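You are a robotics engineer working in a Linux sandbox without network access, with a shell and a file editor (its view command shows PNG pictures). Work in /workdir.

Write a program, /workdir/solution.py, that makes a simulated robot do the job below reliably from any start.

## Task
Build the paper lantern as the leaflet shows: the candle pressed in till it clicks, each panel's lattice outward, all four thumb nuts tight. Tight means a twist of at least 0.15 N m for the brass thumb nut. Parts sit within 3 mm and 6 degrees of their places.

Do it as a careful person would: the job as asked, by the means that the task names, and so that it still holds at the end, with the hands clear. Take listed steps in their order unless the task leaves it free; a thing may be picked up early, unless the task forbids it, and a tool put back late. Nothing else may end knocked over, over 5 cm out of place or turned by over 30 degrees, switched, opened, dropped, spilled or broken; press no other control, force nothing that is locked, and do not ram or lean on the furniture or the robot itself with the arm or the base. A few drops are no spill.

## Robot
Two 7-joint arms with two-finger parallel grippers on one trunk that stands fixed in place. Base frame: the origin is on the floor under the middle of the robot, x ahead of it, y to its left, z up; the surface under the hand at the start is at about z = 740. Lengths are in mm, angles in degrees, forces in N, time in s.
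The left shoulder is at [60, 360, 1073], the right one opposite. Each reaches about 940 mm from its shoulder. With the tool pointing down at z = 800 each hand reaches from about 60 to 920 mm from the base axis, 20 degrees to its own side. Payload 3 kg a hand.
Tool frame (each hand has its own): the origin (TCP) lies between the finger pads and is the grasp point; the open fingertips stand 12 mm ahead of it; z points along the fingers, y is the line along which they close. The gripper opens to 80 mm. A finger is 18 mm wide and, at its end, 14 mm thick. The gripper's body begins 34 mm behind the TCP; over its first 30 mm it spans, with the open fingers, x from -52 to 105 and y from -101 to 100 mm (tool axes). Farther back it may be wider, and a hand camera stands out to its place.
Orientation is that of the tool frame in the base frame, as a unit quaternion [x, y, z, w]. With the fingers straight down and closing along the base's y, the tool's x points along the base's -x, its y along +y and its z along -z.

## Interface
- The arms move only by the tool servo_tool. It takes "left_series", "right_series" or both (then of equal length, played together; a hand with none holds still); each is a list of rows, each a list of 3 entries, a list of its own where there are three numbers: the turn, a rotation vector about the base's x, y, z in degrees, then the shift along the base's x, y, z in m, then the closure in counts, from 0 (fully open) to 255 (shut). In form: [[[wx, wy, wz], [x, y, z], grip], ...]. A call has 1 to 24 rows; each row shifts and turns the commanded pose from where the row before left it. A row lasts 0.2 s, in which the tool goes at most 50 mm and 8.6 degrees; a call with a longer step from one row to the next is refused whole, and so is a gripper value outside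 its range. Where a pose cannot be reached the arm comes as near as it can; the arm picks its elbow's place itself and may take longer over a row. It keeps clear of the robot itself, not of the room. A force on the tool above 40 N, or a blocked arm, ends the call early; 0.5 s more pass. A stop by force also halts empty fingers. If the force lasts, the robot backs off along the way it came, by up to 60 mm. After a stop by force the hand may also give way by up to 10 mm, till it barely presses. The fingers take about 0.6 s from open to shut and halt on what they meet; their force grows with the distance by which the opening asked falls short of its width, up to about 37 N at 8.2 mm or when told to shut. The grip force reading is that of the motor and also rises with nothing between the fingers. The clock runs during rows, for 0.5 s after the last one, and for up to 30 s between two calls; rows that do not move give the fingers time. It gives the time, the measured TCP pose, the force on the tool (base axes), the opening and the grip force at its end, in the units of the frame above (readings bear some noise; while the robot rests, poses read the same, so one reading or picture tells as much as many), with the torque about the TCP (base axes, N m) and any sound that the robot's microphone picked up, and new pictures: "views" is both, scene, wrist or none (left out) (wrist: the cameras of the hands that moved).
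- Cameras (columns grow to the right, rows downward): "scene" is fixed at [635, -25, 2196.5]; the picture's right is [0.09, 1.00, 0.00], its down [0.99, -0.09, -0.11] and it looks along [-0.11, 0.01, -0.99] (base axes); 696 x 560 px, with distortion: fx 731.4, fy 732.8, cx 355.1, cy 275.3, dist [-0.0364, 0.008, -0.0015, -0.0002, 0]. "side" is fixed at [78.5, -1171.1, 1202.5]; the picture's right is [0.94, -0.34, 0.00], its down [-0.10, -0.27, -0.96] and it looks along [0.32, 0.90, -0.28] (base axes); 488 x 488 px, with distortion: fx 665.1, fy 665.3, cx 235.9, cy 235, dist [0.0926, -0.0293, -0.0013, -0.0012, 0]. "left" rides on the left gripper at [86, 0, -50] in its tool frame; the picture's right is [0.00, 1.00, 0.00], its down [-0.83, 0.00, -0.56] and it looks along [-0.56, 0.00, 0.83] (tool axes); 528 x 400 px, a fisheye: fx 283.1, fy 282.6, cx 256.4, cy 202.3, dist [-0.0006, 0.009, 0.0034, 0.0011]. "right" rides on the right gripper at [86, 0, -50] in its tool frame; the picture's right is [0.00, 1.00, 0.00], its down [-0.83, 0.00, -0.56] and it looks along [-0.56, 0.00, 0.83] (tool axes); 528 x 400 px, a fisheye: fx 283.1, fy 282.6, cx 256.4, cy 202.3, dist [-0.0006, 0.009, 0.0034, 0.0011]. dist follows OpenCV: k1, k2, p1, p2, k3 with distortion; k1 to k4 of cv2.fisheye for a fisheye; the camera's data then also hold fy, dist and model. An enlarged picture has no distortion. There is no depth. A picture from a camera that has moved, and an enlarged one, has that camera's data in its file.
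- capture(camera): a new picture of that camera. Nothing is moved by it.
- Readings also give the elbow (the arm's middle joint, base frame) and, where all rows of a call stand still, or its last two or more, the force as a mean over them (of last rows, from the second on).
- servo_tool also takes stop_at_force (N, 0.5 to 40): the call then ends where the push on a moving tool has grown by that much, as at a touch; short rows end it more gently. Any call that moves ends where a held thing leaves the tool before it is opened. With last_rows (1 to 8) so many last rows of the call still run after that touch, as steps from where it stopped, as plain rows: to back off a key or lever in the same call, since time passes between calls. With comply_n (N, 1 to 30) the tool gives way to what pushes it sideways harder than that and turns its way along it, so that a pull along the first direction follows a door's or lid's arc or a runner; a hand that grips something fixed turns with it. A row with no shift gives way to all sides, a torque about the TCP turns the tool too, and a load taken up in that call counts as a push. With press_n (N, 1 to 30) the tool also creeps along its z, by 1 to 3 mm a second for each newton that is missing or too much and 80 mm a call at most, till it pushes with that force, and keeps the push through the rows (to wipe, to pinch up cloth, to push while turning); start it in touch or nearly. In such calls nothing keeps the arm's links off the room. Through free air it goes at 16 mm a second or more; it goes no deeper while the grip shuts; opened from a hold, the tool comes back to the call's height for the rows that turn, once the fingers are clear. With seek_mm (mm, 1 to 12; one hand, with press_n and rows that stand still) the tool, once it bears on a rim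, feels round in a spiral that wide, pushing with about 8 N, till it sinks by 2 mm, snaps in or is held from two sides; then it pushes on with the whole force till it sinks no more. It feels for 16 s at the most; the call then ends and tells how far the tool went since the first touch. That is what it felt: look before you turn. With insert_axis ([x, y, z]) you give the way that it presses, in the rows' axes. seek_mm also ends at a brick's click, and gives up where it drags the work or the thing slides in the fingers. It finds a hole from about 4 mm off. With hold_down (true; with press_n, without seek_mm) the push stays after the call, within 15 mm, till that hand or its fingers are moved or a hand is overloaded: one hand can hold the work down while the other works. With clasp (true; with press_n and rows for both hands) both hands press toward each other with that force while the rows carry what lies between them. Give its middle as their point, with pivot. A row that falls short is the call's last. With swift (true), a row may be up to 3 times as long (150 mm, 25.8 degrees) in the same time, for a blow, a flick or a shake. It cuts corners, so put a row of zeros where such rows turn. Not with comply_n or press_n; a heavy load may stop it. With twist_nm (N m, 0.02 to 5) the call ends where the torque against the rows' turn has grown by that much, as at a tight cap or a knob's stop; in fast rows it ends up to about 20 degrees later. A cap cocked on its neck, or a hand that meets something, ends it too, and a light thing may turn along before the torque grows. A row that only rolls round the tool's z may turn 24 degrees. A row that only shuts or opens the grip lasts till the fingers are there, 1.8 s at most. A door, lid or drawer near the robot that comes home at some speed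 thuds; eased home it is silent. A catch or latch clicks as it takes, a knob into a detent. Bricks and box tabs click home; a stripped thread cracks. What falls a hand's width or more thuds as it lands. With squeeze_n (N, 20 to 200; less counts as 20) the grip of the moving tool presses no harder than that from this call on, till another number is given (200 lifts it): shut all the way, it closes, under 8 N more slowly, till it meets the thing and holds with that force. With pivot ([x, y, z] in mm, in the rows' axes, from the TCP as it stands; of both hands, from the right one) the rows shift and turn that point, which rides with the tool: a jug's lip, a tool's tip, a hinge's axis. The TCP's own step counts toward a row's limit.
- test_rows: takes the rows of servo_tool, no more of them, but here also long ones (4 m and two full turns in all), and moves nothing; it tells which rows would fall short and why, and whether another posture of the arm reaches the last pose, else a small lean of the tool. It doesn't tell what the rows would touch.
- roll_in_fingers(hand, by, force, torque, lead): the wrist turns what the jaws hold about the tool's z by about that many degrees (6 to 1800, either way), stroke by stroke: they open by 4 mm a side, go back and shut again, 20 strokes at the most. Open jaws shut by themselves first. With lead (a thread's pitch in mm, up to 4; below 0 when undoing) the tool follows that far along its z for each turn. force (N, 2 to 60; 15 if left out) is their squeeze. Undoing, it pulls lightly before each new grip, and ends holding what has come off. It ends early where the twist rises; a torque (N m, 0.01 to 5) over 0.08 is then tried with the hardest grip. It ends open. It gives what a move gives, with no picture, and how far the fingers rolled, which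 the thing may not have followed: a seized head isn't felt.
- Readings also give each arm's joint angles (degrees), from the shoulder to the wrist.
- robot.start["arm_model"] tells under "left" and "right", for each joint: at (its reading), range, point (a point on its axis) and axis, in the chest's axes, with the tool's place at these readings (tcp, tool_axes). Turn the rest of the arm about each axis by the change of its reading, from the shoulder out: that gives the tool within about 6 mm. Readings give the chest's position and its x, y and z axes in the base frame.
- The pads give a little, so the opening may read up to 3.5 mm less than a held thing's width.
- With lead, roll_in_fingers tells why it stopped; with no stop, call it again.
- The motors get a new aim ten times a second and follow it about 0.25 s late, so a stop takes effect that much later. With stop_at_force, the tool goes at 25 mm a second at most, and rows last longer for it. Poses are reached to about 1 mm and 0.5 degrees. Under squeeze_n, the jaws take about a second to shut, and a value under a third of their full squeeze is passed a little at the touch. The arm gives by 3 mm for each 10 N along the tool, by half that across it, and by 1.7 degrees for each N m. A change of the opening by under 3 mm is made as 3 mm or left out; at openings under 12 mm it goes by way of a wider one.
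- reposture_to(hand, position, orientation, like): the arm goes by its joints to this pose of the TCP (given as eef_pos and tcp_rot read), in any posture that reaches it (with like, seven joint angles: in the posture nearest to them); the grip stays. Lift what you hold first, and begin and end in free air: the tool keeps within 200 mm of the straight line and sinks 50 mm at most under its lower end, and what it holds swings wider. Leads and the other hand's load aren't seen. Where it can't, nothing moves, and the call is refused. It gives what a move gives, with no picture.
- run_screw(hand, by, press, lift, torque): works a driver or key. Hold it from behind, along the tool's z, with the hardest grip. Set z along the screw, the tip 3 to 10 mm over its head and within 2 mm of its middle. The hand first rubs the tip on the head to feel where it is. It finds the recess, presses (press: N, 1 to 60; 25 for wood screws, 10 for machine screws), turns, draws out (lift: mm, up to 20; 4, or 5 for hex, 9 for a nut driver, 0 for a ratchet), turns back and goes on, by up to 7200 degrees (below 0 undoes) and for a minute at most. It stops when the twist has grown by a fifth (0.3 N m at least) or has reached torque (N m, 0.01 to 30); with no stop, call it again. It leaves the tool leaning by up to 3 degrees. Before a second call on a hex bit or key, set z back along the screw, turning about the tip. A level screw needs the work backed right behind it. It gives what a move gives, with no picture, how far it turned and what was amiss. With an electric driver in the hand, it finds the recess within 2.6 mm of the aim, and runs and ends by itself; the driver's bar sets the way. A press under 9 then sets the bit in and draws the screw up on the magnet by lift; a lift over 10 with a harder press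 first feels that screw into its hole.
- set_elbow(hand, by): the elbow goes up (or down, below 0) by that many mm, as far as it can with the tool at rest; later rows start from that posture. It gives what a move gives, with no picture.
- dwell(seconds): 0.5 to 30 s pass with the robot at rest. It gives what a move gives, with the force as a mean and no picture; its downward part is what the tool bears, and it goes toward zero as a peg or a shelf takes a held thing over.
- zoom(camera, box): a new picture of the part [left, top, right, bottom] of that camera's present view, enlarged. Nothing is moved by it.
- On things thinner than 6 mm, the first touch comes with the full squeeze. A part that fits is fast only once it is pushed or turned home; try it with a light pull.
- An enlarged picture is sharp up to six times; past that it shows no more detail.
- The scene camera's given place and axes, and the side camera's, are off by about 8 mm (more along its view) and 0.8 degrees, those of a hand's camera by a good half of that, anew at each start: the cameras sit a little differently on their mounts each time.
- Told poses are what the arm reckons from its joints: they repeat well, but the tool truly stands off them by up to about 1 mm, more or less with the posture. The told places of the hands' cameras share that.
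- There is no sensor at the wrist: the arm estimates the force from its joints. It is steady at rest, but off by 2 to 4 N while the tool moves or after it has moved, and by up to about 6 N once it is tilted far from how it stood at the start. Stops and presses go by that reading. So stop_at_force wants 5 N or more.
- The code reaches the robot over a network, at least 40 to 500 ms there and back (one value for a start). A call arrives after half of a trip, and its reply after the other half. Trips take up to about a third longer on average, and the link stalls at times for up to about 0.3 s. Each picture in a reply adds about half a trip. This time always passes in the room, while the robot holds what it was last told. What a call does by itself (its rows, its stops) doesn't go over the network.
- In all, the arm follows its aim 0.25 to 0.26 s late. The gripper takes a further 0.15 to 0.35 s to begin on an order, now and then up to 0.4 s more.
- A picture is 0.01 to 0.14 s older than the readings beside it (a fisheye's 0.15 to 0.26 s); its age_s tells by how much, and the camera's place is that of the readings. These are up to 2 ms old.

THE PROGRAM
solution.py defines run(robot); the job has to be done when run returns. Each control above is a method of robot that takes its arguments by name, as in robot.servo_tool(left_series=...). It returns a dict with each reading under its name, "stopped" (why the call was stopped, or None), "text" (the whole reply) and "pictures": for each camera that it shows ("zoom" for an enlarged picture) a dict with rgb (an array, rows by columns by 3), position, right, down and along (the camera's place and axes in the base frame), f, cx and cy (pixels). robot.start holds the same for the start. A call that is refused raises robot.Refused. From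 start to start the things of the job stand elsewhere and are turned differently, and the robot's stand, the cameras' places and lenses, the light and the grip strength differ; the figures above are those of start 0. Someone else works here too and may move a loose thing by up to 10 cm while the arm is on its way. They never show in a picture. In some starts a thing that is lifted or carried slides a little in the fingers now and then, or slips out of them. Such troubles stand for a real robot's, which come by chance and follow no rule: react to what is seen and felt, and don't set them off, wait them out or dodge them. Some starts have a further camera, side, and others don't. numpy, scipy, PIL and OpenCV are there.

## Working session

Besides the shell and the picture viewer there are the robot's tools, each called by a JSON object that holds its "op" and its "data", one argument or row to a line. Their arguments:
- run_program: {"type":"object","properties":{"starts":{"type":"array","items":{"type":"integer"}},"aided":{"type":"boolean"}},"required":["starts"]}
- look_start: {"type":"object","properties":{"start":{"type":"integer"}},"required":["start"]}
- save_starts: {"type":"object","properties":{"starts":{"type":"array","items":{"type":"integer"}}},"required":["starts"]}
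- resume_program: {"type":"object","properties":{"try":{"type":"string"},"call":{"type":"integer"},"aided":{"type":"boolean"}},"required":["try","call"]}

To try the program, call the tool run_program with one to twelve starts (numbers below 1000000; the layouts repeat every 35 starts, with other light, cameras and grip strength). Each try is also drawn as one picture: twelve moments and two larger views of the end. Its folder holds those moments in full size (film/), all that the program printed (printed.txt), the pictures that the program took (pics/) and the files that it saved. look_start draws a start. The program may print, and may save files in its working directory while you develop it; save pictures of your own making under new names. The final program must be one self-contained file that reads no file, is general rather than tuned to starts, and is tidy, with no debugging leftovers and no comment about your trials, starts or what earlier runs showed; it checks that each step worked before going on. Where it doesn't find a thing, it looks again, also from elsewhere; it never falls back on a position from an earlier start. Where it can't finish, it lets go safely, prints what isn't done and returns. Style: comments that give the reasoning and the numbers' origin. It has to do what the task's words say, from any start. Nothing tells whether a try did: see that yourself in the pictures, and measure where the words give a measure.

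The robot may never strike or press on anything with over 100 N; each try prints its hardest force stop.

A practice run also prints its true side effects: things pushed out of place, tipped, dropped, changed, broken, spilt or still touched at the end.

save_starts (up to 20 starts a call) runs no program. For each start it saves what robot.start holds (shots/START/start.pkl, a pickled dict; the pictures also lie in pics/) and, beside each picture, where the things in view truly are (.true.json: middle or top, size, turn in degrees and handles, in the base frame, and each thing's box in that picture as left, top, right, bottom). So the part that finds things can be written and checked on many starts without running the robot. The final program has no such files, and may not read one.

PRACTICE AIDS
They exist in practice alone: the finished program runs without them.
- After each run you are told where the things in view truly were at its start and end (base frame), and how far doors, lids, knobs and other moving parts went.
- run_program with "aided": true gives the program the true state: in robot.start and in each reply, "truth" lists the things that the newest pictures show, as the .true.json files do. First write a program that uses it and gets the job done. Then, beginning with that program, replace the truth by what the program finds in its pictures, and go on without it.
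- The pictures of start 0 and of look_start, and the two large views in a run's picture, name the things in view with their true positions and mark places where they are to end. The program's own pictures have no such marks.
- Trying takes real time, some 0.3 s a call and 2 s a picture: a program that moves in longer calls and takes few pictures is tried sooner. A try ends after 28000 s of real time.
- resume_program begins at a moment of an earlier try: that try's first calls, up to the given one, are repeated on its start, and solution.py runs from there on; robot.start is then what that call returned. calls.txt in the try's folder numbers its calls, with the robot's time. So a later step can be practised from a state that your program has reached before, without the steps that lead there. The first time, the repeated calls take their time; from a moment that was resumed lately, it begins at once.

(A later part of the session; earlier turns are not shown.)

```bash
cd /workdir && cat src/c_vision.py
```

```text
# ---------------------------------------------------------------------------------------------
# Finding things by their colours
# ---------------------------------------------------------------------------------------------

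CELL = 5.0
GRID = np.stack(np.meshgrid(np.arange(200, 1150, CELL), np.arange(-800, 800, CELL), indexing="ij"), -1)


def grid_at(height):
    return np.concatenate([GRID, np.full((*GRID.shape[:2], 1), height)], -1)


def material_map(views, things, material, height):
    """For each cell of the table: the views' summed chances of that material at that height,
    and how many views show the cell past the known things."""
    total, count = np.zeros(GRID.shape[:2]), np.zeros(GRID.shape[:2])
    for view in views:
        rows, columns, shown = view.look_up(grid_at(height), view.uncovered(things))
        total += view.materials[rows, columns, material] * shown
        count += shown
    return total, count


def appearance(view, group):
    """Sample points of the group as this view would see it, and of the table right around it:
    their places, materials and weights. Small patches weigh more than their area."""
    origin = view.camera[:3, 3]
    corners = np.concatenate([thing.corners() for thing in group])
    shadow = origin + (corners - origin) * ((origin[2] - TABLE) / np.maximum(origin[2] - corners[:, 2:], 20))
    askew = pose(yaw=yaw_of(group[0].pose) + 17)   # so that no row of samples runs along an edge
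    shadow = apply(inverse(askew), shadow)
    low, high = shadow.min(0) - 10, shadow.max(0) + 10
    step = np.sqrt(np.prod((high - low)[:2]) / 900)
    x, y = np.meshgrid(np.arange(low[0], high[0], step), np.arange(low[1], high[1], step))
    spots = apply(askew, np.c_[x.ravel(), y.ravel(), np.full(x.size, TABLE)])
    rays = unit(spots - origin)
    material, reach = cast(origin, rays, group)
    hit = np.isfinite(reach)
    used = ndimage.binary_dilation(hit.reshape(x.shape), iterations=max(2, int(7 / step))).ravel()
    spots[hit] = origin + rays[hit] * reach[hit, None]
    weights = np.bincount(material[used])[material[used]] ** -0.5
    return spots[used], material[used], weights / weights.sum()


def match(views, masks, group, shifts):
    """How well the group, shifted over the table by each of these, suits the views: 0 to 1."""
    total, seen = 0.05, 0.15   # a place that no view shows scores a third
    for view, uncovered in zip(views, masks):
        points, material, weights = appearance(view, group)
        rows, columns, shown = view.look_up(points + shifts[:, None], uncovered)
        total = total + (view.materials[rows, columns, material] * shown) @ weights
        seen = seen + shown @ weights
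    return total / seen


def settle_on(views, masks, group, radius, symmetry):
    """Moves the group to its best match within that radius, in ever finer steps; gives the score."""
    thing = group[0]
    turns = np.arange(-symmetry / 2, symmetry / 2, 15.0) if symmetry else [0]
    for step in (radius / 4, radius / 10, min(radius / 24, 1.5)):
        span = np.arange(-4, 5) * step if step > radius / 5 else np.arange(-2, 3) * step
        shifts = np.array([(x, y, 0) for x in span for y in span])
        middle, start, best = pose(*thing.corners().mean(0)), thing.pose, (-1, None)
        for turn in turns:
            thing.pose = middle @ pose(yaw=turn) @ inverse(middle) @ start
            scores = match(views, masks, group, shifts)
            if scores.max() > best[0]:
                best = scores.max(), pose(*shifts[scores.argmax()]) @ thing.pose
        thing.pose = best[1]
        if symmetry:
            turns = np.arange(-2, 3) * (turns[1] - turns[0]) / 3
    return best[0]


# Per kind: the material that gives it away and that material's height over the table, the size
# of the patch, and the turn after which the thing looks the same (0: any).
CLUES = {
    "post stand": (PALE, 28, 100, 90), "panel stand": (PALE, 26, 130, 180), "base": (DARK, 30, 130, 90),
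    "frame": (DARK, 14, 150, 90), "candle": (WHITE, 25, 35, 180), "nut": (BRASS, 13, 20, 0),
    "post": (WOOD, 15, 50, 180), "panel": (WHITE, 4, 100, 180),
}


def search(views, group, others, where):
    """Moves the group to where it suits the views best among these cells; gives the score."""
    thing = group[0]
    material, height, size, symmetry = CLUES[thing.kind]
    total, count = material_map(views, others, material, TABLE + height)
    green, green_count = material_map(views, others, GREEN, TABLE)
    # A likely place has much of the material, and table all around it.
    green = (green + 0.07) / (green_count + 0.1)
    inner, outer = int(1.6 * size / CELL), int(1.6 * size / CELL) + 6
    ring = ((outer ** 2 * ndimage.uniform_filter(green, outer) - inner ** 2 * ndimage.uniform_filter(green, inner))
            / (outer ** 2 - inner ** 2))
    promise = ndimage.uniform_filter(total / (count + 0.1), int(size / CELL)) * ring ** 2 * where
    masks = [view.uncovered(others) for view in views]
    start, best = thing.pose, (0.0, thing.pose)
    middle = thing.corners().mean(0)
    for _ in range(8):
        if promise.max() < 0.02 or best[0] > 0.85:
            break
        spot = GRID[np.unravel_index(promise.argmax(), promise.shape)]
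        promise[np.linalg.norm(GRID - spot, axis=-1) < 0.6 * size] = 0
        thing.pose = pose(*(spot - middle[:2])) @ start
        score = settle_on(views, masks, group, 0.45 * size, symmetry)
        if score > best[0]:
            best = score, thing.pose
    thing.pose = best[1]
    return best[0]


# ---------------------------------------------------------------------------------------------
# Measuring things by their edges
# ---------------------------------------------------------------------------------------------

PROFILE = np.arange(-15, 16)


def find_edges(view, points, tangents, things, span):
    """For the model's edge points that this view shows between two materials: their indices,
    their directions across the edge in the picture, pixels per mm, and where the picture has
    such an edge within span mm (with a weight, 0 where it has none)."""
    origin = view.camera[:3, 3]
    index = np.flatnonzero(view.shows(view.project(points)))
    across = np.cross(tangents[index], unit(points[index] - origin))
    slanted = np.linalg.norm(across, axis=1) > 0.15
    index, across = index[slanted], unit(across[slanted])
    first, first_reach = view.cast(points[index] - 0.04 * across, things)
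    second, second_reach = view.cast(points[index] + 0.04 * across, things)
    nearest = np.minimum(first_reach, second_reach) - np.linalg.norm(points[index] - origin, axis=1)
    usable = (first != second) & (first != HAND) & (second != HAND) & (np.abs(nearest) < 4.0)
    index, across, first, second = index[usable], across[usable], first[usable], second[usable]
    if not len(index):
        return None
    pixels = view.project(points[index])
    along = unit(view.project(points[index] + 0.5 * tangents[index]) - pixels)
    normal = view.project(points[index] + across) - pixels
    normal -= along * (normal * along).sum(1, keepdims=True)
    scale = np.linalg.norm(normal, axis=1)
    normal = unit(normal)
    step = np.maximum(span * scale / 12, 0.8)
    line = pixels[:, None] + normal[:, None] * (step[:, None] * PROFILE)[..., None]
    colours = np.mean([view.colours(line + k * along[:, None]) for k in (-2, -1, 0, 1, 2)], axis=0)
    # An edge is a peak of the colour's change, with the first material before it and the second after.
    change = np.linalg.norm(colours[:, 2:] - colours[:, :-2], axis=2)
    odds = np.log(likelihoods(colours) + 0.3)
    rows = np.arange(len(index))
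    verdict = odds[rows, :, first] - odds[rows, :, second]
    plausible = np.clip((verdict[:, :-6] - verdict[:, 6:]) / 3 - 0.2, 0, 1)
    before, peak, after = change[:, 1:-3], change[:, 2:-2], change[:, 3:-1]
    offsets = step[:, None] * PROFILE[3:-3]
    nearness = np.exp(-0.5 * (offsets / np.maximum(0.7 * span * scale, 1.5)[:, None]) ** 2)
    merit = np.sqrt(peak) * plausible * nearness * (peak >= before) * (peak > after) * (peak > 5)
    merit *= view.shows(line[:, :-6]) & view.shows(line[:, 6:])
    best = merit.argmax(1)
    before, peak, after = before[rows, best], peak[rows, best], after[rows, best]
    found = offsets[rows, best] + step * 0.5 * (after - before) / np.maximum(2 * peak - before - after, 1e-3)
    weight = (merit[rows, best] > 0.3) * plausible[rows, best] * np.minimum(peak / 20, 1)
    return index, normal, scale, pixels + normal * (found * (weight > 0))[:, None], weight


def fit(views, unknowns, things, span, parts=None):
    """Moves things till their edges lie on those in the views; gives each part's share that do.

    unknowns: for each thing to move, how far it may be off along and about the axes of its own
    frame, or of a pose given as a third entry. things: all that may hide them or lie behind them.
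    parts: the things whose edges count, if not the unknowns.
    """
    parts = parts or [unknown[0] for unknown in unknowns]
    things = list({id(thing): thing for thing in [*parts, *things]}.values())
    owner = np.concatenate([np.full(len(part.edge_points), k) for k, part in enumerate(parts)])
    movers = [(thing, thing.place, inverse(thing.pose) @ about[0] if about else np.eye(4))
              for thing, _, *about in unknowns]
    freedom = np.concatenate([unknown[1] for unknown in unknowns]).astype(float)
    basis = np.diag(freedom)[freedom > 0]
    change = np.zeros(len(basis))

    def move(amounts):
        for (thing, start, about), (x, y, z, roll, pitch, yaw) in zip(movers, (amounts @ basis).reshape(-1, 6)):
            thing.place = start @ about @ pose(x, y, z, yaw, pitch, roll) @ inverse(about)
        return np.concatenate([apply(part.pose, part.edge_points) for part in parts])

    def misses(amounts):
        points = move(amounts)
        return np.concatenate([((view.project(points[index]) - target) * normal).sum(1) / scale
                               for view, (index, normal, scale, target, _) in seen])

    for span in np.geomspace(span, 0.5, max(2, int(np.log2(span) + 3))):
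        points = move(change)
        tangents = np.concatenate([part.edge_tangents @ part.pose[:3, :3].T for part in parts])
        seen = [(view, find_edges(view, points, tangents, things, span)) for view in views]
        seen = [(view, edges) for view, edges in seen if edges is not None]
        if not seen:
            return np.zeros(len(parts))
        index, scale, weight = (np.concatenate([edges[k] for _, edges in seen]) for k in (0, 2, 4))
        noise = np.hypot(0.1, 0.4 / scale)
        for _ in range(4):
            miss = misses(change)
            slope = np.stack([(misses(change + 0.01 * e) - miss) / 0.01 for e in np.eye(len(basis))], 1)
            trust = weight / noise ** 2 / (1 + (miss / np.hypot(1.5 * noise, span / 4)) ** 2) ** 2
            # Neighbouring samples err alike, so a part's count as no more than 40 for each view.
            trust *= np.minimum(1, 40 * len(seen) / np.bincount(owner[index])[owner[index]])
            change -= np.linalg.solve(slope.T @ (trust[:, None] * slope) + np.eye(len(basis)),
                                      slope.T @ (trust * miss) + change)
    agree = (weight > 0) & (np.abs(misses(change)) < 0.3 + 2.5 * noise)
    return np.bincount(owner[index], agree, len(parts)) / np.maximum(np.bincount(owner[index], None, len(parts)), 8)


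# ---------------------------------------------------------------------------------------------
# Which way round a part is
# ---------------------------------------------------------------------------------------------


def brightness(view, points, things):
    """The picture's log brightness at these points, nan where something hides them."""
    pixels = view.project(points)
    hidden = view.cast(points, things)[1] < np.linalg.norm(points - view.camera[:3, 3], axis=1) - 0.5
    return np.where(view.shows(pixels) & ~hidden, np.log(view.colours(pixels[None])[0].mean(1) + 4), np.nan)


def contrast(view, frame, marks, flank, things):
    """How much these marks differ from what lies flank mm to either side of them, along the frame's
    y; for the marks that the view shows."""
    left, middle, right = (brightness(view, apply(frame, np.add(marks, [0, side * flank, 0])), things)
                           for side in (-1, 0, 1))
    contrasts = np.minimum(np.abs(middle - left), np.abs(middle - right))
    return contrasts[np.isfinite(contrasts)]


def groove_turn(views, post, things):
    """The turn that brings the model's grooves onto the post's, or None if the views don't tell.
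    A groove shows as a dark strip in a face and as a dark notch in the top; plain wood varies by
    a few percent. Of two opposite faces just one has a groove."""
    notch = [(x, y, POST_LENGTH) for x in (6.5, 7.5, 8.5) for y in (-1, 0, 1)]
    strip = [(10, y, z) for z in range(30, 125, 10) for y in (-1, 1)]
    evidence = np.zeros(4)
    for side in range(4):
        for view in views:
            for marks in (notch, strip):
                contrasts = contrast(view, post.pose @ pose(yaw=90 * side), marks, 6.5, things)
                if len(contrasts) > 5:
                    evidence[side] += np.clip(np.median(contrasts) / 0.15 - 1, -1, 1)
    x, y = evidence[:2] - evidence[2:]
    return None if min(abs(x), abs(y)) < 0.6 else np.degrees(np.arctan2(np.sign(y), np.sign(x))) - 45


def wick_turn(views, candle, things):
    """0 if the lying candle's wick is where the model has it, 180 if at the other end, else None.
    It is a pale stub, 5 mm long, against the table."""
    evidence = np.zeros(2)
    for end, (face, outward) in enumerate(((CANDLE_LENGTH, 1), (0, -1))):
        for view in views:
            lines = [contrast(view, candle.pose, [(0, y, face + outward * z) for z in (2.5, 3, 3.5, 4)], 3, things)
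                     for y in np.arange(-1.5, 1.6, 0.5)]
            evidence[end] = max([evidence[end]] + [np.median(line) for line in lines if len(line) > 1])
    return None if evidence.max() < 0.1 + 2 * evidence.min() else 180 * evidence.argmax()


def lattice_turn(views, panel, things):
    """0 if the panel's lattice is where the model has it, 180 if on the other face, else None.
    The lattice has a border of dark wood; the paper covers the other face all over."""
    evidence = 0.0
    for side in (-1, 1):
        border = apply(panel.pose, [(x, 2.25 * side, PANEL_HEIGHT - 4) for x in range(-45, 46, 5)])
        for view in views:
            shown = np.isfinite(brightness(view, border, things))
            if shown.sum() > 8 and abs(unit(view.camera[:3, 3] - border[9]) @ panel.pose[:3, 1]) > 0.25:
                red, green, _ = np.median(view.colours(view.project(border[shown])[None])[0], axis=0) + 4
                # Paper in deep shade is dark too, but not reddish.
                evidence -= side * np.clip(min(np.log(110 / green) / 0.3, (np.log(red / green) - 0.1) / 0.08), -1, 1)
    return None if abs(evidence) < 0.6 else 180 * (evidence < 0)
```

```bash
cd /workdir && cat src/d_arm.py src/e_plan.py
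```

```text
# ---------------------------------------------------------------------------------------------
# An arm
# ---------------------------------------------------------------------------------------------

UPPER_ARM, FOREARM = 327.0, 393.0   # from the arm's model
EASY_STRETCH, FULL_STRETCH = 708.0, 716.5   # straight, they make 719
STRIDE = 35.0                       # a row may go 50 mm and 8.6 degrees


class Setback(Exception):
    """A step did not work out; it may be tried again."""


def between(start, end, share):
    result = np.eye(4)
    result[:3, :3] = Rotation.from_rotvec(turn_between(start, end) * share, degrees=True).as_matrix() @ start[:3, :3]
    result[:3, 3] = start[:3, 3] + (end[:3, 3] - start[:3, 3]) * share
    return result


def line(start, end, step=STRIDE):
    """The poses on the straight way, one for each row."""
    count = int(max(np.linalg.norm(end[:3, 3] - start[:3, 3]) / step, np.linalg.norm(turn_between(start, end)) / 8)) + 1
    return [between(start, end, (k + 1) / count) for k in range(count)]


class Arm:
    def __init__(self, robot, name):
        self.robot, self.name = robot, name
        self.side = 1 if name == "left" else -1
        self.shoulder = np.array([60.0, 360.0 * self.side, 1073.0])
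        self.hand = Thing("hand", np.eye(4), solids=[])      # holds what the fingers hold
        self.mount = Thing("camera", MOUNT, solids=[])
        self.balance = self.lens = None
        self.closure = 0
        self.longest = EASY_STRETCH
        self.read(robot.start)
        # Rows count from the pose last commanded, and the joints stick by up to 0.5 mm short of
        # that, so the commanded pose is kept apart from the measured one.
        self.aim = self.hand.pose

    def read(self, reply):
        measured = pose(*reply[self.name + "_eef_pos"])
        measured[:3, :3] = Rotation.from_quat(reply[self.name + "_tcp_rot"]).as_matrix()
        self.hand.pose = measured
        self.opening = reply[self.name + "_opening"]
        self.force = np.array(reply[self.name + "_ft_force"])
        self.torque = np.array(reply[self.name + "_ft_torque"])
        self.reply = reply

    def rows(self, path, start):
        return {self.name + "_series": [
            [turn_between(a, b).tolist(), ((b[:3, 3] - a[:3, 3]) / 1000).tolist(), self.closure]
            for a, b in zip([start, *path], path)]}

    def follow(self, path, **options):
        """Goes through these poses; gives why it was stopped, or None."""
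        for first in range(0, len(path), 24):
            part = path[first:first + 24]
            self.read(self.robot.servo_tool(**self.rows(part, self.aim), **options))
            if self.reply["stopped"]:
                self.aim = self.hand.pose
                return self.reply["stopped"]
            self.aim = part[-1]
        return None

    def move(self, target, step=STRIDE, **options):
        return self.follow(line(self.aim, target, step), **options)

    def travel(self, path):
        """Along a way that is meant to be free, till the arm is at rest."""
        stopped = self.follow([*path, path[-1]])
        if stopped:
            raise Setback(f"the {self.name} arm was stopped on its way: {stopped}")
        if np.linalg.norm(self.hand.pose[:3, 3] - self.aim[:3, 3]) > 8:
            self.aim = self.hand.pose
            raise Setback(f"the {self.name} arm fell short of its goal")

    def steer_to(self, target, point=(0, 0, 0), tolerance=0.35):
        """Brings a point that rides with the tool over its place at the target pose. The joints
        stick short of their aim, so the aim is shifted by most of what is still missing."""
        lag = self.aim[:3, 3] - self.hand.pose[:3, 3]
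        aim = pose(*lag) @ target
        for _ in range(6):
            stopped = self.follow([*line(self.aim, aim, 10), aim])
            if stopped:
                raise Setback(f"the {self.name} arm was stopped while it lined up: {stopped}")
            miss = apply(target, point) - apply(self.hand.pose, point)
            if np.linalg.norm(miss[:2]) < tolerance:
                break
            aim = pose(*0.7 * miss.clip(-3, 3)) @ aim

    def sink_to(self, target, force):
        """Straight down to the target's height or till it pushes with that force; gives how far
        over the target it ended."""
        self.move(raised(self.aim, target[2, 3] - self.hand.pose[2, 3]), 5, stop_at_force=force)
        return self.hand.pose[2, 3] - target[2, 3]

    def open_to(self, width, **options):
        self.closure = int(round(255 * (1 - width / 80)))
        self.follow([self.aim], **options)

    def roll(self, by, torque):
        """Turns a nut down its thread of 1 mm; gives why that ended early, if it did. The fingers end open."""
        self.read(self.robot.roll_in_fingers(hand=self.name, by=by, force=15, torque=torque, lead=1.0))
        self.aim, self.closure = self.hand.pose, int(255 * (1 - self.opening / 80))
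        return self.reply["stopped"] or ""

    def mean_torque(self):
        """About the vertical. A single reading is off by some 0.07 N m."""
        return np.mean([self.robot.dwell(seconds=0.5)[self.name + "_ft_torque"][2] for _ in range(6)])

    def outward(self, T):
        return unit(T[:2, 3] - self.shoulder[:2])

    def heading(self, T):
        return np.degrees(np.arctan2(*self.outward(T)[::-1]))

    def wrist_turn(self, T):
        """About what the last joint reads at this pose: the tool's yaw against the arm's heading."""
        return (self.side * (tool_yaw(T) - self.heading(T)) + 225) % 360 - 225

    def wrist(self, T):
        """It lies 207 mm behind the TCP and from there 88 mm across the tool, toward the shoulder."""
        behind = T[:3, 3] - 207 * T[:3, 2]
        inward = self.shoulder - behind
        return behind + 88 * unit(inward - (inward @ T[:3, 2]) * T[:3, 2])

    def stretch(self, T):
        return np.linalg.norm(self.wrist(T) - self.shoulder)

    def reaches(self, T):
        """The last joint turns from -209 to 119 degrees; some of that is spared."""
        return 230 < self.stretch(T) < self.longest + 1 and -198 < self.wrist_turn(T) < 108

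    def pulled_in(self, T):
        """The pose moved toward the shoulder as far as it takes to be in reach."""
        return pose(*-1.1 * max(self.stretch(T) - self.longest + 2, 0) * self.outward(T)) @ T

    def forearm(self, T):
        """From the wrist toward the elbow, which is taken to stand lower than it does."""
        wrist = self.wrist(T)
        span, back = np.linalg.norm(self.shoulder - wrist), unit(self.shoulder - wrist)
        rise = 0.7 * np.arccos(min(1.0, (FOREARM ** 2 + span ** 2 - UPPER_ARM ** 2) / (2 * FOREARM * span)))
        return wrist, np.cos(rise) * back + np.sin(rise) * unit(np.array([0, 0, 1]) - back[2] * back)

    def across(self, start, end, bulge):
        """A way that turns the last joint within its range and bulges by this much (x, y)."""
        turn = self.side * (self.wrist_turn(end) - self.wrist_turn(start)) + self.heading(end) - self.heading(start)
        unturned = turned(end, -turn)
        count = 1 + int(max((np.linalg.norm(end[:3, 3] - start[:3, 3]) + 3 * np.linalg.norm(bulge)) / STRIDE,
                            (abs(turn) + np.linalg.norm(turn_between(start, unturned))) / 8))
        way = []
        for share in np.arange(1, count + 1) / count:
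            T = turned(between(start, unturned, share), turn * share)
            way.append(pose(*bulge * np.sin(np.pi * share)) @ T)
        return way

    def lookout(self, point, turn, height, short=86.0):
        """The upright tool at this wrist turn and height, its camera that far short of the point."""
        yaw = self.heading(pose(*point)) + self.side * turn
        return self.pulled_in(pose(*point[:2], height, yaw) @ tool(MOUNT[0, 3] - short, 0, 0))

    def would_follow(self, path):
        """The robot's own word on a way. It takes 24 rows, 4 m and two turns, so it is told every
        few poses, of the first 85 at the most."""
        path = path[:85][::-4][::-1]
        return not any("fall short" in key for key in self.robot.test_rows(**self.rows(path, self.aim)))

    def view(self, picture):
        if self.balance is None:
            self.balance, self.lens = colour_balance(picture), Lens(picture)
        view = View(picture, self.mount, self.balance, hand_solids(self.opening))
        self.hand.pose = view.tool   # the camera's data tell it with more digits
        return view

    def look(self):
        return self.view(self.robot.capture(camera=self.name)["pictures"][self.name])

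    def zoom(self, points, margin=8):
        """An enlarged picture of these points, or the wide one if they fill most of it."""
        lens = self.lens
        pixels = lens.project(apply(inverse(self.hand.pose @ self.mount.pose), points))
        pixels = np.clip(pixels, 0, lens.size)
        half = np.maximum(np.ptp(pixels, axis=0) / 2 + margin, 36)
        if (half > 0.42 * lens.size).any():
            return self.look()
        middle = np.clip((pixels.min(0) + pixels.max(0)) / 2, half, lens.size - half)
        part = [int(v) for v in (*(middle - half), *(middle + half))]
        return self.view(self.robot.zoom(camera=self.name, box=part)["pictures"]["zoom"])
# ---------------------------------------------------------------------------------------------
# Choosing grips and ways
# ---------------------------------------------------------------------------------------------

CLEAR_HEIGHT = 948.0   # the lantern with a nut standing on a stud reaches up to 939


def hand_boxes(opening):
    """The hand as boxes in the tool frame (x, |y| and z, each from and to), as measured in
    pictures. All but the fingers carry a margin of 4 mm."""
    inner = opening / 2
    return np.array([
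        [-9.5, 9.5, inner, inner + 15, -5, 10.5], [-6, 6, inner, inner + 15, 10, 12],   # fingertips
        [-11, 11, inner, inner + 19, -10, -5], [-12, 12, inner, inner + 28, -34, -10],  # fingers
        [-30, 30, 0, 105, -110, -33],                                                   # body
        [70, 99, 0, 17, -110, -47], [28, 113, 0, 17, -110, -67],                        # camera
        [-57, -28, 0, 34, -110, -41],                                                   # plug
        [-68, 68, 0, 68, -270, -106]])                                                  # wrist


def box_gaps(points, boxes):
    """From the nearest of these points to the nearest of these boxes; 0 inside."""
    outside = np.maximum(boxes[:, None, 0::2] - points, points - boxes[:, None, 1::2]).clip(0)
    return np.sqrt((outside ** 2).sum(-1).min(initial=1e6))


def room(arm, T, opening, obstacles):
    """How far the hand and the forearm keep off the obstacles at this pose; 0 if they touch them
    or the table."""
    boxes = hand_boxes(opening)
    extremes = np.stack([boxes[:, 0:2], boxes[:, [3, 3]] * [-1, 1], boxes[:, 4:6]], 1) * T[2, :3, None]
    lowest = T[2, 3] + extremes.min(2).sum(1).min()
    if lowest < TABLE + 1:
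        return 0.0
    obstacles = obstacles[obstacles[:, 2] > lowest - 25]
    wrist, toward_elbow = arm.forearm(T)
    along = np.clip((obstacles - wrist) @ toward_elbow, 0, FOREARM)
    forearm = np.linalg.norm(obstacles - wrist - np.outer(along, toward_elbow), axis=1).min(initial=1e3) - 75
    local = apply(inverse(T), obstacles[np.linalg.norm(obstacles - T[:3, 3], axis=1) < 300])
    local[:, 1] = np.abs(local[:, 1])
    return max(0.0, min(forearm, box_gaps(local, boxes)))


def column_room(arm, T, opening, obstacles, straight=25):
    """The least room on the way up from this pose, whose first part has to be straight."""
    if not (arm.reaches(T) and arm.reaches(raised(T, straight))):
        return 0.0
    least = np.inf
    for height in (0, 15, 35, 60, 90, 130, 180):
        least = min(least, room(arm, arm.pulled_in(raised(T, height)), opening, obstacles))
        if least == 0:
            break
    return least


def load_room(load, T, obstacles):
    """How far the box around a thing keeps off the obstacles when the thing is at this pose."""
    corners = np.concatenate([solid.corners for solid in load.solids])
    near = obstacles[np.linalg.norm(obstacles - T[:3, 3], axis=1) < 200]
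    return box_gaps(apply(inverse(T), near), np.c_[corners.min(0), corners.max(0)].reshape(1, 6))


def route(arm, start, goal, opening, obstacles, load=None, grip=None):
    """A clear way up, across and down, or None. load: what is held, with the tool at grip in its frame."""
    hang, floors = 35.0, [CLEAR_HEIGHT]
    if load is not None:
        corners = apply(inverse(load.pose @ grip), load.corners())
        hang = max(12.0, *(T[2, 3] - apply(T, corners)[:, 2].min() for T in (start, goal)))
        floors = [TABLE + 45, TABLE + 110, CLEAR_HEIGHT]   # what is carried low cannot fall far
    inward = -arm.outward(between(start, goal, 0.5))
    aside = unit(goal[:2, 3] - start[:2, 3])[::-1] * [1, -1]
    for floor in floors:
        up, over = (raised(T, max(floor + hang - T[2, 3], 0)) for T in (start, goal))
        rising, sinking = (line(a, b) if a[2, 3] != b[2, 3] else [] for a, b in ((start, up), (over, goal)))
        margin = 0 if floor == CLEAR_HEIGHT else 12
        for bulge in (0 * inward, 70 * inward, 60 * aside, -60 * aside, 150 * inward):
            middle = arm.across(up, over, bulge)
            way = [arm.pulled_in(T) for T in rising + middle + sinking]
            margins = [0] * len(rising) + [margin] * len(middle) + [0] * len(sinking)
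            if all(room(arm, T, opening, obstacles) > least
                   and (load is None or load_room(load, T @ inverse(grip), obstacles) > 2 + least)
                   for T, least in zip(way, margins)):
                return way
    return None


class Grip:
    """A tool pose in a part's frame, the part's width there, and what speaks against this grip."""

    def __init__(self, place, width, cost):
        self.place, self.width, self.cost = place, width, cost
        self.opening = width + 14


def grips(width, places, yaws, leans, frame=np.eye(4)):
    """Leaning, and gripping off the first place, are for where nothing else reaches."""
    return [Grip(frame @ tool(*place, yaw, lean), width, abs(lean) / 8 + np.linalg.norm(np.subtract(place, places[0])) / 25)
            for place in places for yaw in yaws for lean in leans]


def both_ways(*angles):
    return [0] + [sign * angle for angle in angles for sign in (-1, 1)]


ALL_ROUND = range(0, 360, 15)
LYING = pose(z=18, pitch=90) @ pose(z=-CANDLE_LENGTH / 2)   # the candle on its side, seen from the table
# The fingertips stand 12 mm ahead of the TCP: these heights keep them 3 mm off what lies below.
GRIPS = {
    "base": [grip for lean in both_ways(10, 20)   # by the cup, which is so low that all its height is needed
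             for grip in grips(44, [(0, 0, BASE_TOP + 12.5 + abs(lean) / 8)], ALL_ROUND, [lean])],
    "post": grips(20, [(0, 0, POST_LENGTH - 8)], (0, 90, 180, 270), both_ways(8, 16, 24, 32, 40)),
    # The camera has to look past the panel's end, to see its lower corner.
    "panel": [grip for grip in grips(4.5, [(x, 0, PANEL_HEIGHT - 7) for x in both_ways(15, 30)], (0, 180),
                                     both_ways(8, 16, 24, 32)) if abs((grip.place @ MOUNT)[0, 3]) > 70],
    "frame": [grip for side in (0, 90, 180, 270) for grip in
              grips(26, [(x, 62, 15.5) for x in both_ways(20)], (0, 180), both_ways(10, 20), pose(yaw=side))],
    "nut": grips(23, [(0, 0, 15)], ALL_ROUND, [0]),   # upright, as it is to be turned about the tool's axis
    # Taken at a slant while it lies, the candle comes upright at the opposite slant.
    "candle": [Grip(tool(-1, 0, 35, 0, lean), 36, abs(lean - 45) / 8) for lean in (45, 40, 50)],
}
# For merely moving a part to a better place. Beside the posts the hand may have room only along
# the candle; it is then taken by its ends, above the wick.
ANY_GRIPS = {
    "nut": grips(23, [(0, 0, 16)], ALL_ROUND, both_ways(10, 20, 30) + [-42]),
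    "candle": [Grip(inverse(LYING) @ pose(x, 0, 18, roll=roll) @ tool(0, 0, 0, yaw, lean) @ pose(z=-1 - abs(roll) / 6),
                    36, abs(lean) / 8 + abs(x) / 8 + abs(roll) / 5)
               for x in both_ways(17) for roll in both_ways(12, 24) for yaw in (0, 180) for lean in both_ways(15, 30, 42)]
    + [Grip(inverse(LYING) @ pose(z=18) @ tool(0, 0, 0, yaw, lean) @ pose(z=-15.5), CANDLE_LENGTH, 3 + abs(lean) / 8)
       for yaw in (90, 270) for lean in both_ways(15, 30, 42)],
    "frame": GRIPS["frame"],
}
# Heights over its seat at which a part is lined up: just over where it first meets anything.
# A panel has to pass the studs' tips first, then the tops of the grooves.
LINE_UP = {"candle": (22,), "post": (24,), "panel": (158, 134), "frame": (27,), "nut": (13,)}


class Seat(Thing):
    """Where a part is to go, in the lantern, a stand or on the table, and what speaks against this place."""

    def __init__(self, place, holder=None, cost=0.0):
        super().__init__("seat", place, holder, [])
        self.cost = cost
        self.in_lantern = holder is not None and holder.kind == "base"

    def heights(self, kind):
        return LINE_UP[kind] if self.in_lantern else (25,)


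def plans_for(arm, thing, choices, seats, obstacles):
    """Ways (cost, grip, seat) in which this arm can take the thing and set it down."""
    plans = []
    for grip in sorted(choices, key=lambda grip: grip.cost):
        if plans and grip.cost > min(plan[0] for plan in plans):
            break
        start = thing.pose @ grip.place
        start_room = column_room(arm, start, grip.opening, obstacles)
        for seat in seats if start_room > 0 else []:
            end = seat.pose @ grip.place
            end_room = column_room(arm, end, grip.opening, obstacles, seat.heights(thing.kind)[0])
            if end_room > 0:
                # Room counts most; then a short way for the last joint, well within its range.
                turns = np.array([arm.wrist_turn(start), arm.wrist_turn(end)])
                plans.append((grip.cost + seat.cost + 5 / (1 + start_room) + 5 / (1 + end_room)
                              + np.ptp(turns) / 300 + np.abs(turns + 30).sum() / 400, grip, seat))
    return plans
```

```bash
cd /workdir && cat src/f_bench.py
```

```text
# ---------------------------------------------------------------------------------------------
# What is where on the table
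# ---------------------------------------------------------------------------------------------

ON_TABLE = (5, 5, 0.4, 0, 0, 4)   # a single picture tells heights less well than the arm does
# How far a part may be off its place in what holds it, along and about its own axes.
PLAY = {"post": (0.5, 0.5, 0, 0.5, 0.5, 2), "panel": (2, 0.5, 0, 2, 0, 1), "frame": (1, 1, 0, 0, 0, 1),
        "candle": (1, 1, 0, 1, 1, 0), "nut": (0.5, 0.5, 0, 0, 0, 0)}
SEEN = 0.55   # the share of its edges that a part shows where it truly is; a wrong place gives 0.3 or less


class Bench:
    """The parts, the room around them, and the arms' ways through it."""

    def __init__(self, robot):
        self.robot = robot
        self.arms = [Arm(robot, "right"), Arm(robot, "left")]
        self.things = []
        self.clutter = np.empty((0, 3))              # the surface of whatever else stands on the table
        self.table = np.ones(GRID.shape[:2], bool)   # the cells that are bare, or bear one of the things
        self.field = self.table.copy()               # the cells where the middle of a part may be
        self.overview = []
        self.base = None
        self.calibrated = self.surveyed = False

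    def of_kind(self, kind):
        return [thing for thing in self.things if thing.kind == kind]

    def group(self, thing):
        return [thing] + [other for other in self.things if other.sits_in(thing)]

    def others(self, thing):
        return [other for other in self.things if other is not thing and not other.sits_in(thing)]

    def load(self, arm):
        return next((thing for thing in self.things if thing.holder is arm.hand), None)

    def obstacles(self, without=None):
        return np.concatenate([self.clutter] + [apply(thing.pose, solid.surface)
                                                for thing in self.others(without) for solid in thing.solids])

    # ---- Ways

    def go(self, arm, goal):
        if np.linalg.norm(goal[:3, 3] - arm.aim[:3, 3]) < 6 and np.linalg.norm(turn_between(goal, arm.aim)) < 4:
            return
        load = self.load(arm)
        grip = None if load is None else inverse(load.place)
        opening = max(arm.opening, 80 * (1 - arm.closure / 255))
        way = route(arm, arm.aim, goal, opening, self.obstacles(arm.hand), load, grip)
        if way is None:
            raise Setback(f"the {arm.name} arm has no clear way")
        arm.travel(way)

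    def park(self, arm):
        """High and off to its own side, out of the other arm's way and of its camera's sight."""
        self.go(arm, tool(400, 560 * arm.side, 1120))

    def use(self, arm):
        for other in self.arms:
            if other is not arm:
                self.park(other)
        return arm

    def nearest_arm(self, T):
        return min(self.arms, key=lambda arm: np.linalg.norm(T[:2, 3] - arm.shoulder[:2]))

    # ---- Looking around

    def look_around(self, shift=0):
        """Wide views of all the table from high up, each hand from its own side and the middle."""
        views = []
        for arm in self.arms:
            self.use(arm)
            for x, y in ((560, 290), (630, 50)):
                self.go(arm, tool(x - shift, (y + shift) * arm.side, 1200, lean=-20))
                views.append(arm.look())
        return views

    def chart(self, smallest):
        """Marks as clutter what the overview shows neither as table nor as a known thing, if it is
        this wide. Its height isn't seen: it is taken to be 90 mm at its near edge and to rise from
        there as the leaflet does, at 60 degrees and to 280 mm. Gives the rest of the table's top."""
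        green, shown = np.zeros(GRID.shape[:2]), np.zeros(GRID.shape[:2], bool)
        for view in self.overview:
            rows, columns, seen = view.look_up(grid_at(TABLE), view.uncovered(self.things))
            green, shown = np.maximum(green, view.materials[rows, columns, GREEN] * seen), shown | seen
        bare = green > 0.5
        foreign = ndimage.binary_opening(shown & ~bare, np.ones([int(smallest / CELL)] * 2))
        near_things = np.min([self.gap_to(thing) for thing in self.things], 0) < 30
        patches = ndimage.label(ndimage.binary_opening(bare, np.ones((5, 5))))[0]
        top = np.argwhere(patches == 1 + np.bincount(patches.ravel(), minlength=2)[1:].argmax())
        top = self.filled(top) & ~foreign
        self.table = top & (shown | near_things)
        behind = np.cumsum(bare, 0) > 10   # not the floor before the table
        depth = np.arange(len(GRID))[:, None]
        depth = depth - np.maximum.accumulate(depth * ~foreign, 0)
        heights = (np.minimum(90 + 1.75 * CELL * depth, 280) * (foreign & behind))[::3, ::3]
        inner = ndimage.minimum_filter(heights, 3)
        self.clutter = np.concatenate([grid_at(TABLE + z)[::3, ::3][(heights >= z) & (inner < z + 20)]
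                                       for z in range(10, 290, 20)])
        return top

    @staticmethod
    def filled(cells):
        """The cells within the convex outline of these."""
        outline = cv2.convexHull(np.round(cells[:, ::-1]).astype(np.int32).copy())
        return cv2.fillConvexPoly(np.zeros(GRID.shape[:2], np.uint8), outline, 1) > 0

    def gap_to(self, thing):
        """From each cell to the thing's outline, as seen from above."""
        return ndimage.distance_transform_edt(~self.filled((thing.corners()[:, :2] - GRID[0, 0]) / CELL)) * CELL

    def survey(self):
        """Finds the large things, learns from the base how the cameras sit, then finds the rest."""
        self.things, self.field[:] = [], True
        self.overview = self.look_around()
        post_stand, panel_stand = Thing("post stand", pose(z=TABLE)), Thing("panel stand", pose(z=TABLE, yaw=-90))
        self.add(post_stand, *[Thing("post", pose(30 * i, 30 * j, 28), post_stand) for i, j in CORNERS])
        self.add(panel_stand, *[Thing("panel", pose(0, y, 8), panel_stand) for y in (-60, -20, 20, 60)])
        self.base = self.add(Thing("base", pose(z=TABLE)))
        self.field = ndimage.binary_erosion(self.chart(75), iterations=4)
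        for arm in self.arms[::-1]:
            self.calibrate(self.use(arm))
        self.calibrated = True
        for stand in (post_stand, panel_stand):
            if not self.measure(self.overview, stand, 10):
                self.find_again(self.use(self.nearest_arm(stand.pose)), stand)
        self.add(Thing("frame", pose(z=TABLE)))
        self.add(Thing("candle", pose(z=TABLE) @ LYING))
        for _ in range(4):   # a nut that the posts hide is looked for again when its turn comes
            nut = Thing("nut", pose(z=TABLE))
            if self.spot(self.overview, nut, self.field):
                self.things.append(nut)
        self.chart(20)
        self.surveyed = True

    def calibrate(self, arm):
        """A camera sits on its mount some 5 mm and half a degree off what is told. Its own
        fingertips show it where it is; views of the base from four sides show its tilt."""
        views = []
        arm.open_to(70)
        for turn, height in ((0, 1150), (90, 985), (0, 985), (-90, 985), (-180, 1050)):
            self.go(arm, arm.lookout(self.base.middle(), turn, height))
            if not views:   # high up, where the table lies behind the fingers
                own = arm.zoom(fingertips(arm.hand.pose, arm.opening).corners(), 20)
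                tips, own.screens = fingertips(own.tool, arm.opening), []
            views.append(arm.zoom(self.base.corners()))
        self.base.settle()
        before = arm.mount.pose
        shift, tilt = (arm.mount, (4, 4, 4, 0, 0, 1), np.eye(4)), (arm.mount, (0, 0, 0, 0.6, 0.6, 0), np.eye(4))
        fit([own], [shift], [], 12, [tips])
        for span in (12, 2):
            agreement = [fit(views, [(self.base, (5, 5, 0, 0, 0, 3)), tilt], self.things, span, [self.base])[0],
                         fit([own], [shift], [], 2, [tips])[0]]
        if min(agreement) < SEEN:
            arm.mount.pose = before
            raise Setback(f"the {arm.name} camera's views don't agree")

    # ---- Finding and measuring one thing

    def measure(self, views, thing, span=6, least=SEEN):
        """Fits the thing, and what it stands in, to the views; tells whether they show it there."""
        chain = [thing]
        while chain[-1].holder is not None:
            chain.append(chain[-1].holder)
        root = chain.pop()
        if root.kind.endswith("stand"):   # the neighbours lean within their play too
            chain = self.group(root)[1:]
        before = [(part, part.place) for part in (root, *chain)]
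        for part in (root, *chain):
            part.settle()
        unknowns = [(root, ON_TABLE, pose(*root.middle()))] + [(part, PLAY[part.kind]) for part in chain]
        parts = [thing] + [part for part in self.group(root) if part is not thing]
        found = fit(views, unknowns, self.things, span, parts)[0] > least
        root.settle()
        if not found:
            for part, place in before:
                part.place = place
        return found

    def spot(self, views, thing, where):
        """Searches these cells for a thing that stands on the table; tells whether it is there."""
        before = thing.pose
        for _ in range(3):
            if search(views, self.group(thing), self.others(thing), where) < 0.45:
                break
            if not self.calibrated or self.measure(views, thing, 8, SEEN + 0.1):
                return True
            where = where & (np.linalg.norm(GRID - thing.middle()[:2], axis=-1) > 40)
        thing.pose = before
        return False

    def add(self, thing, *contents):
        """Finds a new thing in the overview, or else in views from elsewhere."""
        self.things += [thing, *contents]
        try:
            if not self.spot(self.overview, thing, self.field):
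                self.find_anywhere(thing)
        except Setback:
            del self.things[self.things.index(thing):]
            raise
        return thing

    def find_anywhere(self, thing):
        for shift in (100, -40):
            if self.spot(self.look_around(shift), thing, self.field):
                return
        raise Setback(f"the {thing.kind} is not to be seen")

    def find_again(self, arm, thing):
        """For a thing that isn't where it was: someone may have moved it by up to 100 mm."""
        while thing.holder is not None:
            thing = thing.holder
        middle, views = thing.middle(), []
        near = self.field & (np.linalg.norm(GRID - middle[:2], axis=-1) < 160)
        for turn in (0, -70, 70):
            self.go(arm, arm.lookout(middle, turn, 1120))
            views.append(arm.look())
            if self.spot(views, thing, near):
                return
        if self.load(arm):
            raise Setback(f"the {thing.kind} is not where it was")
        self.find_anywhere(thing)
```

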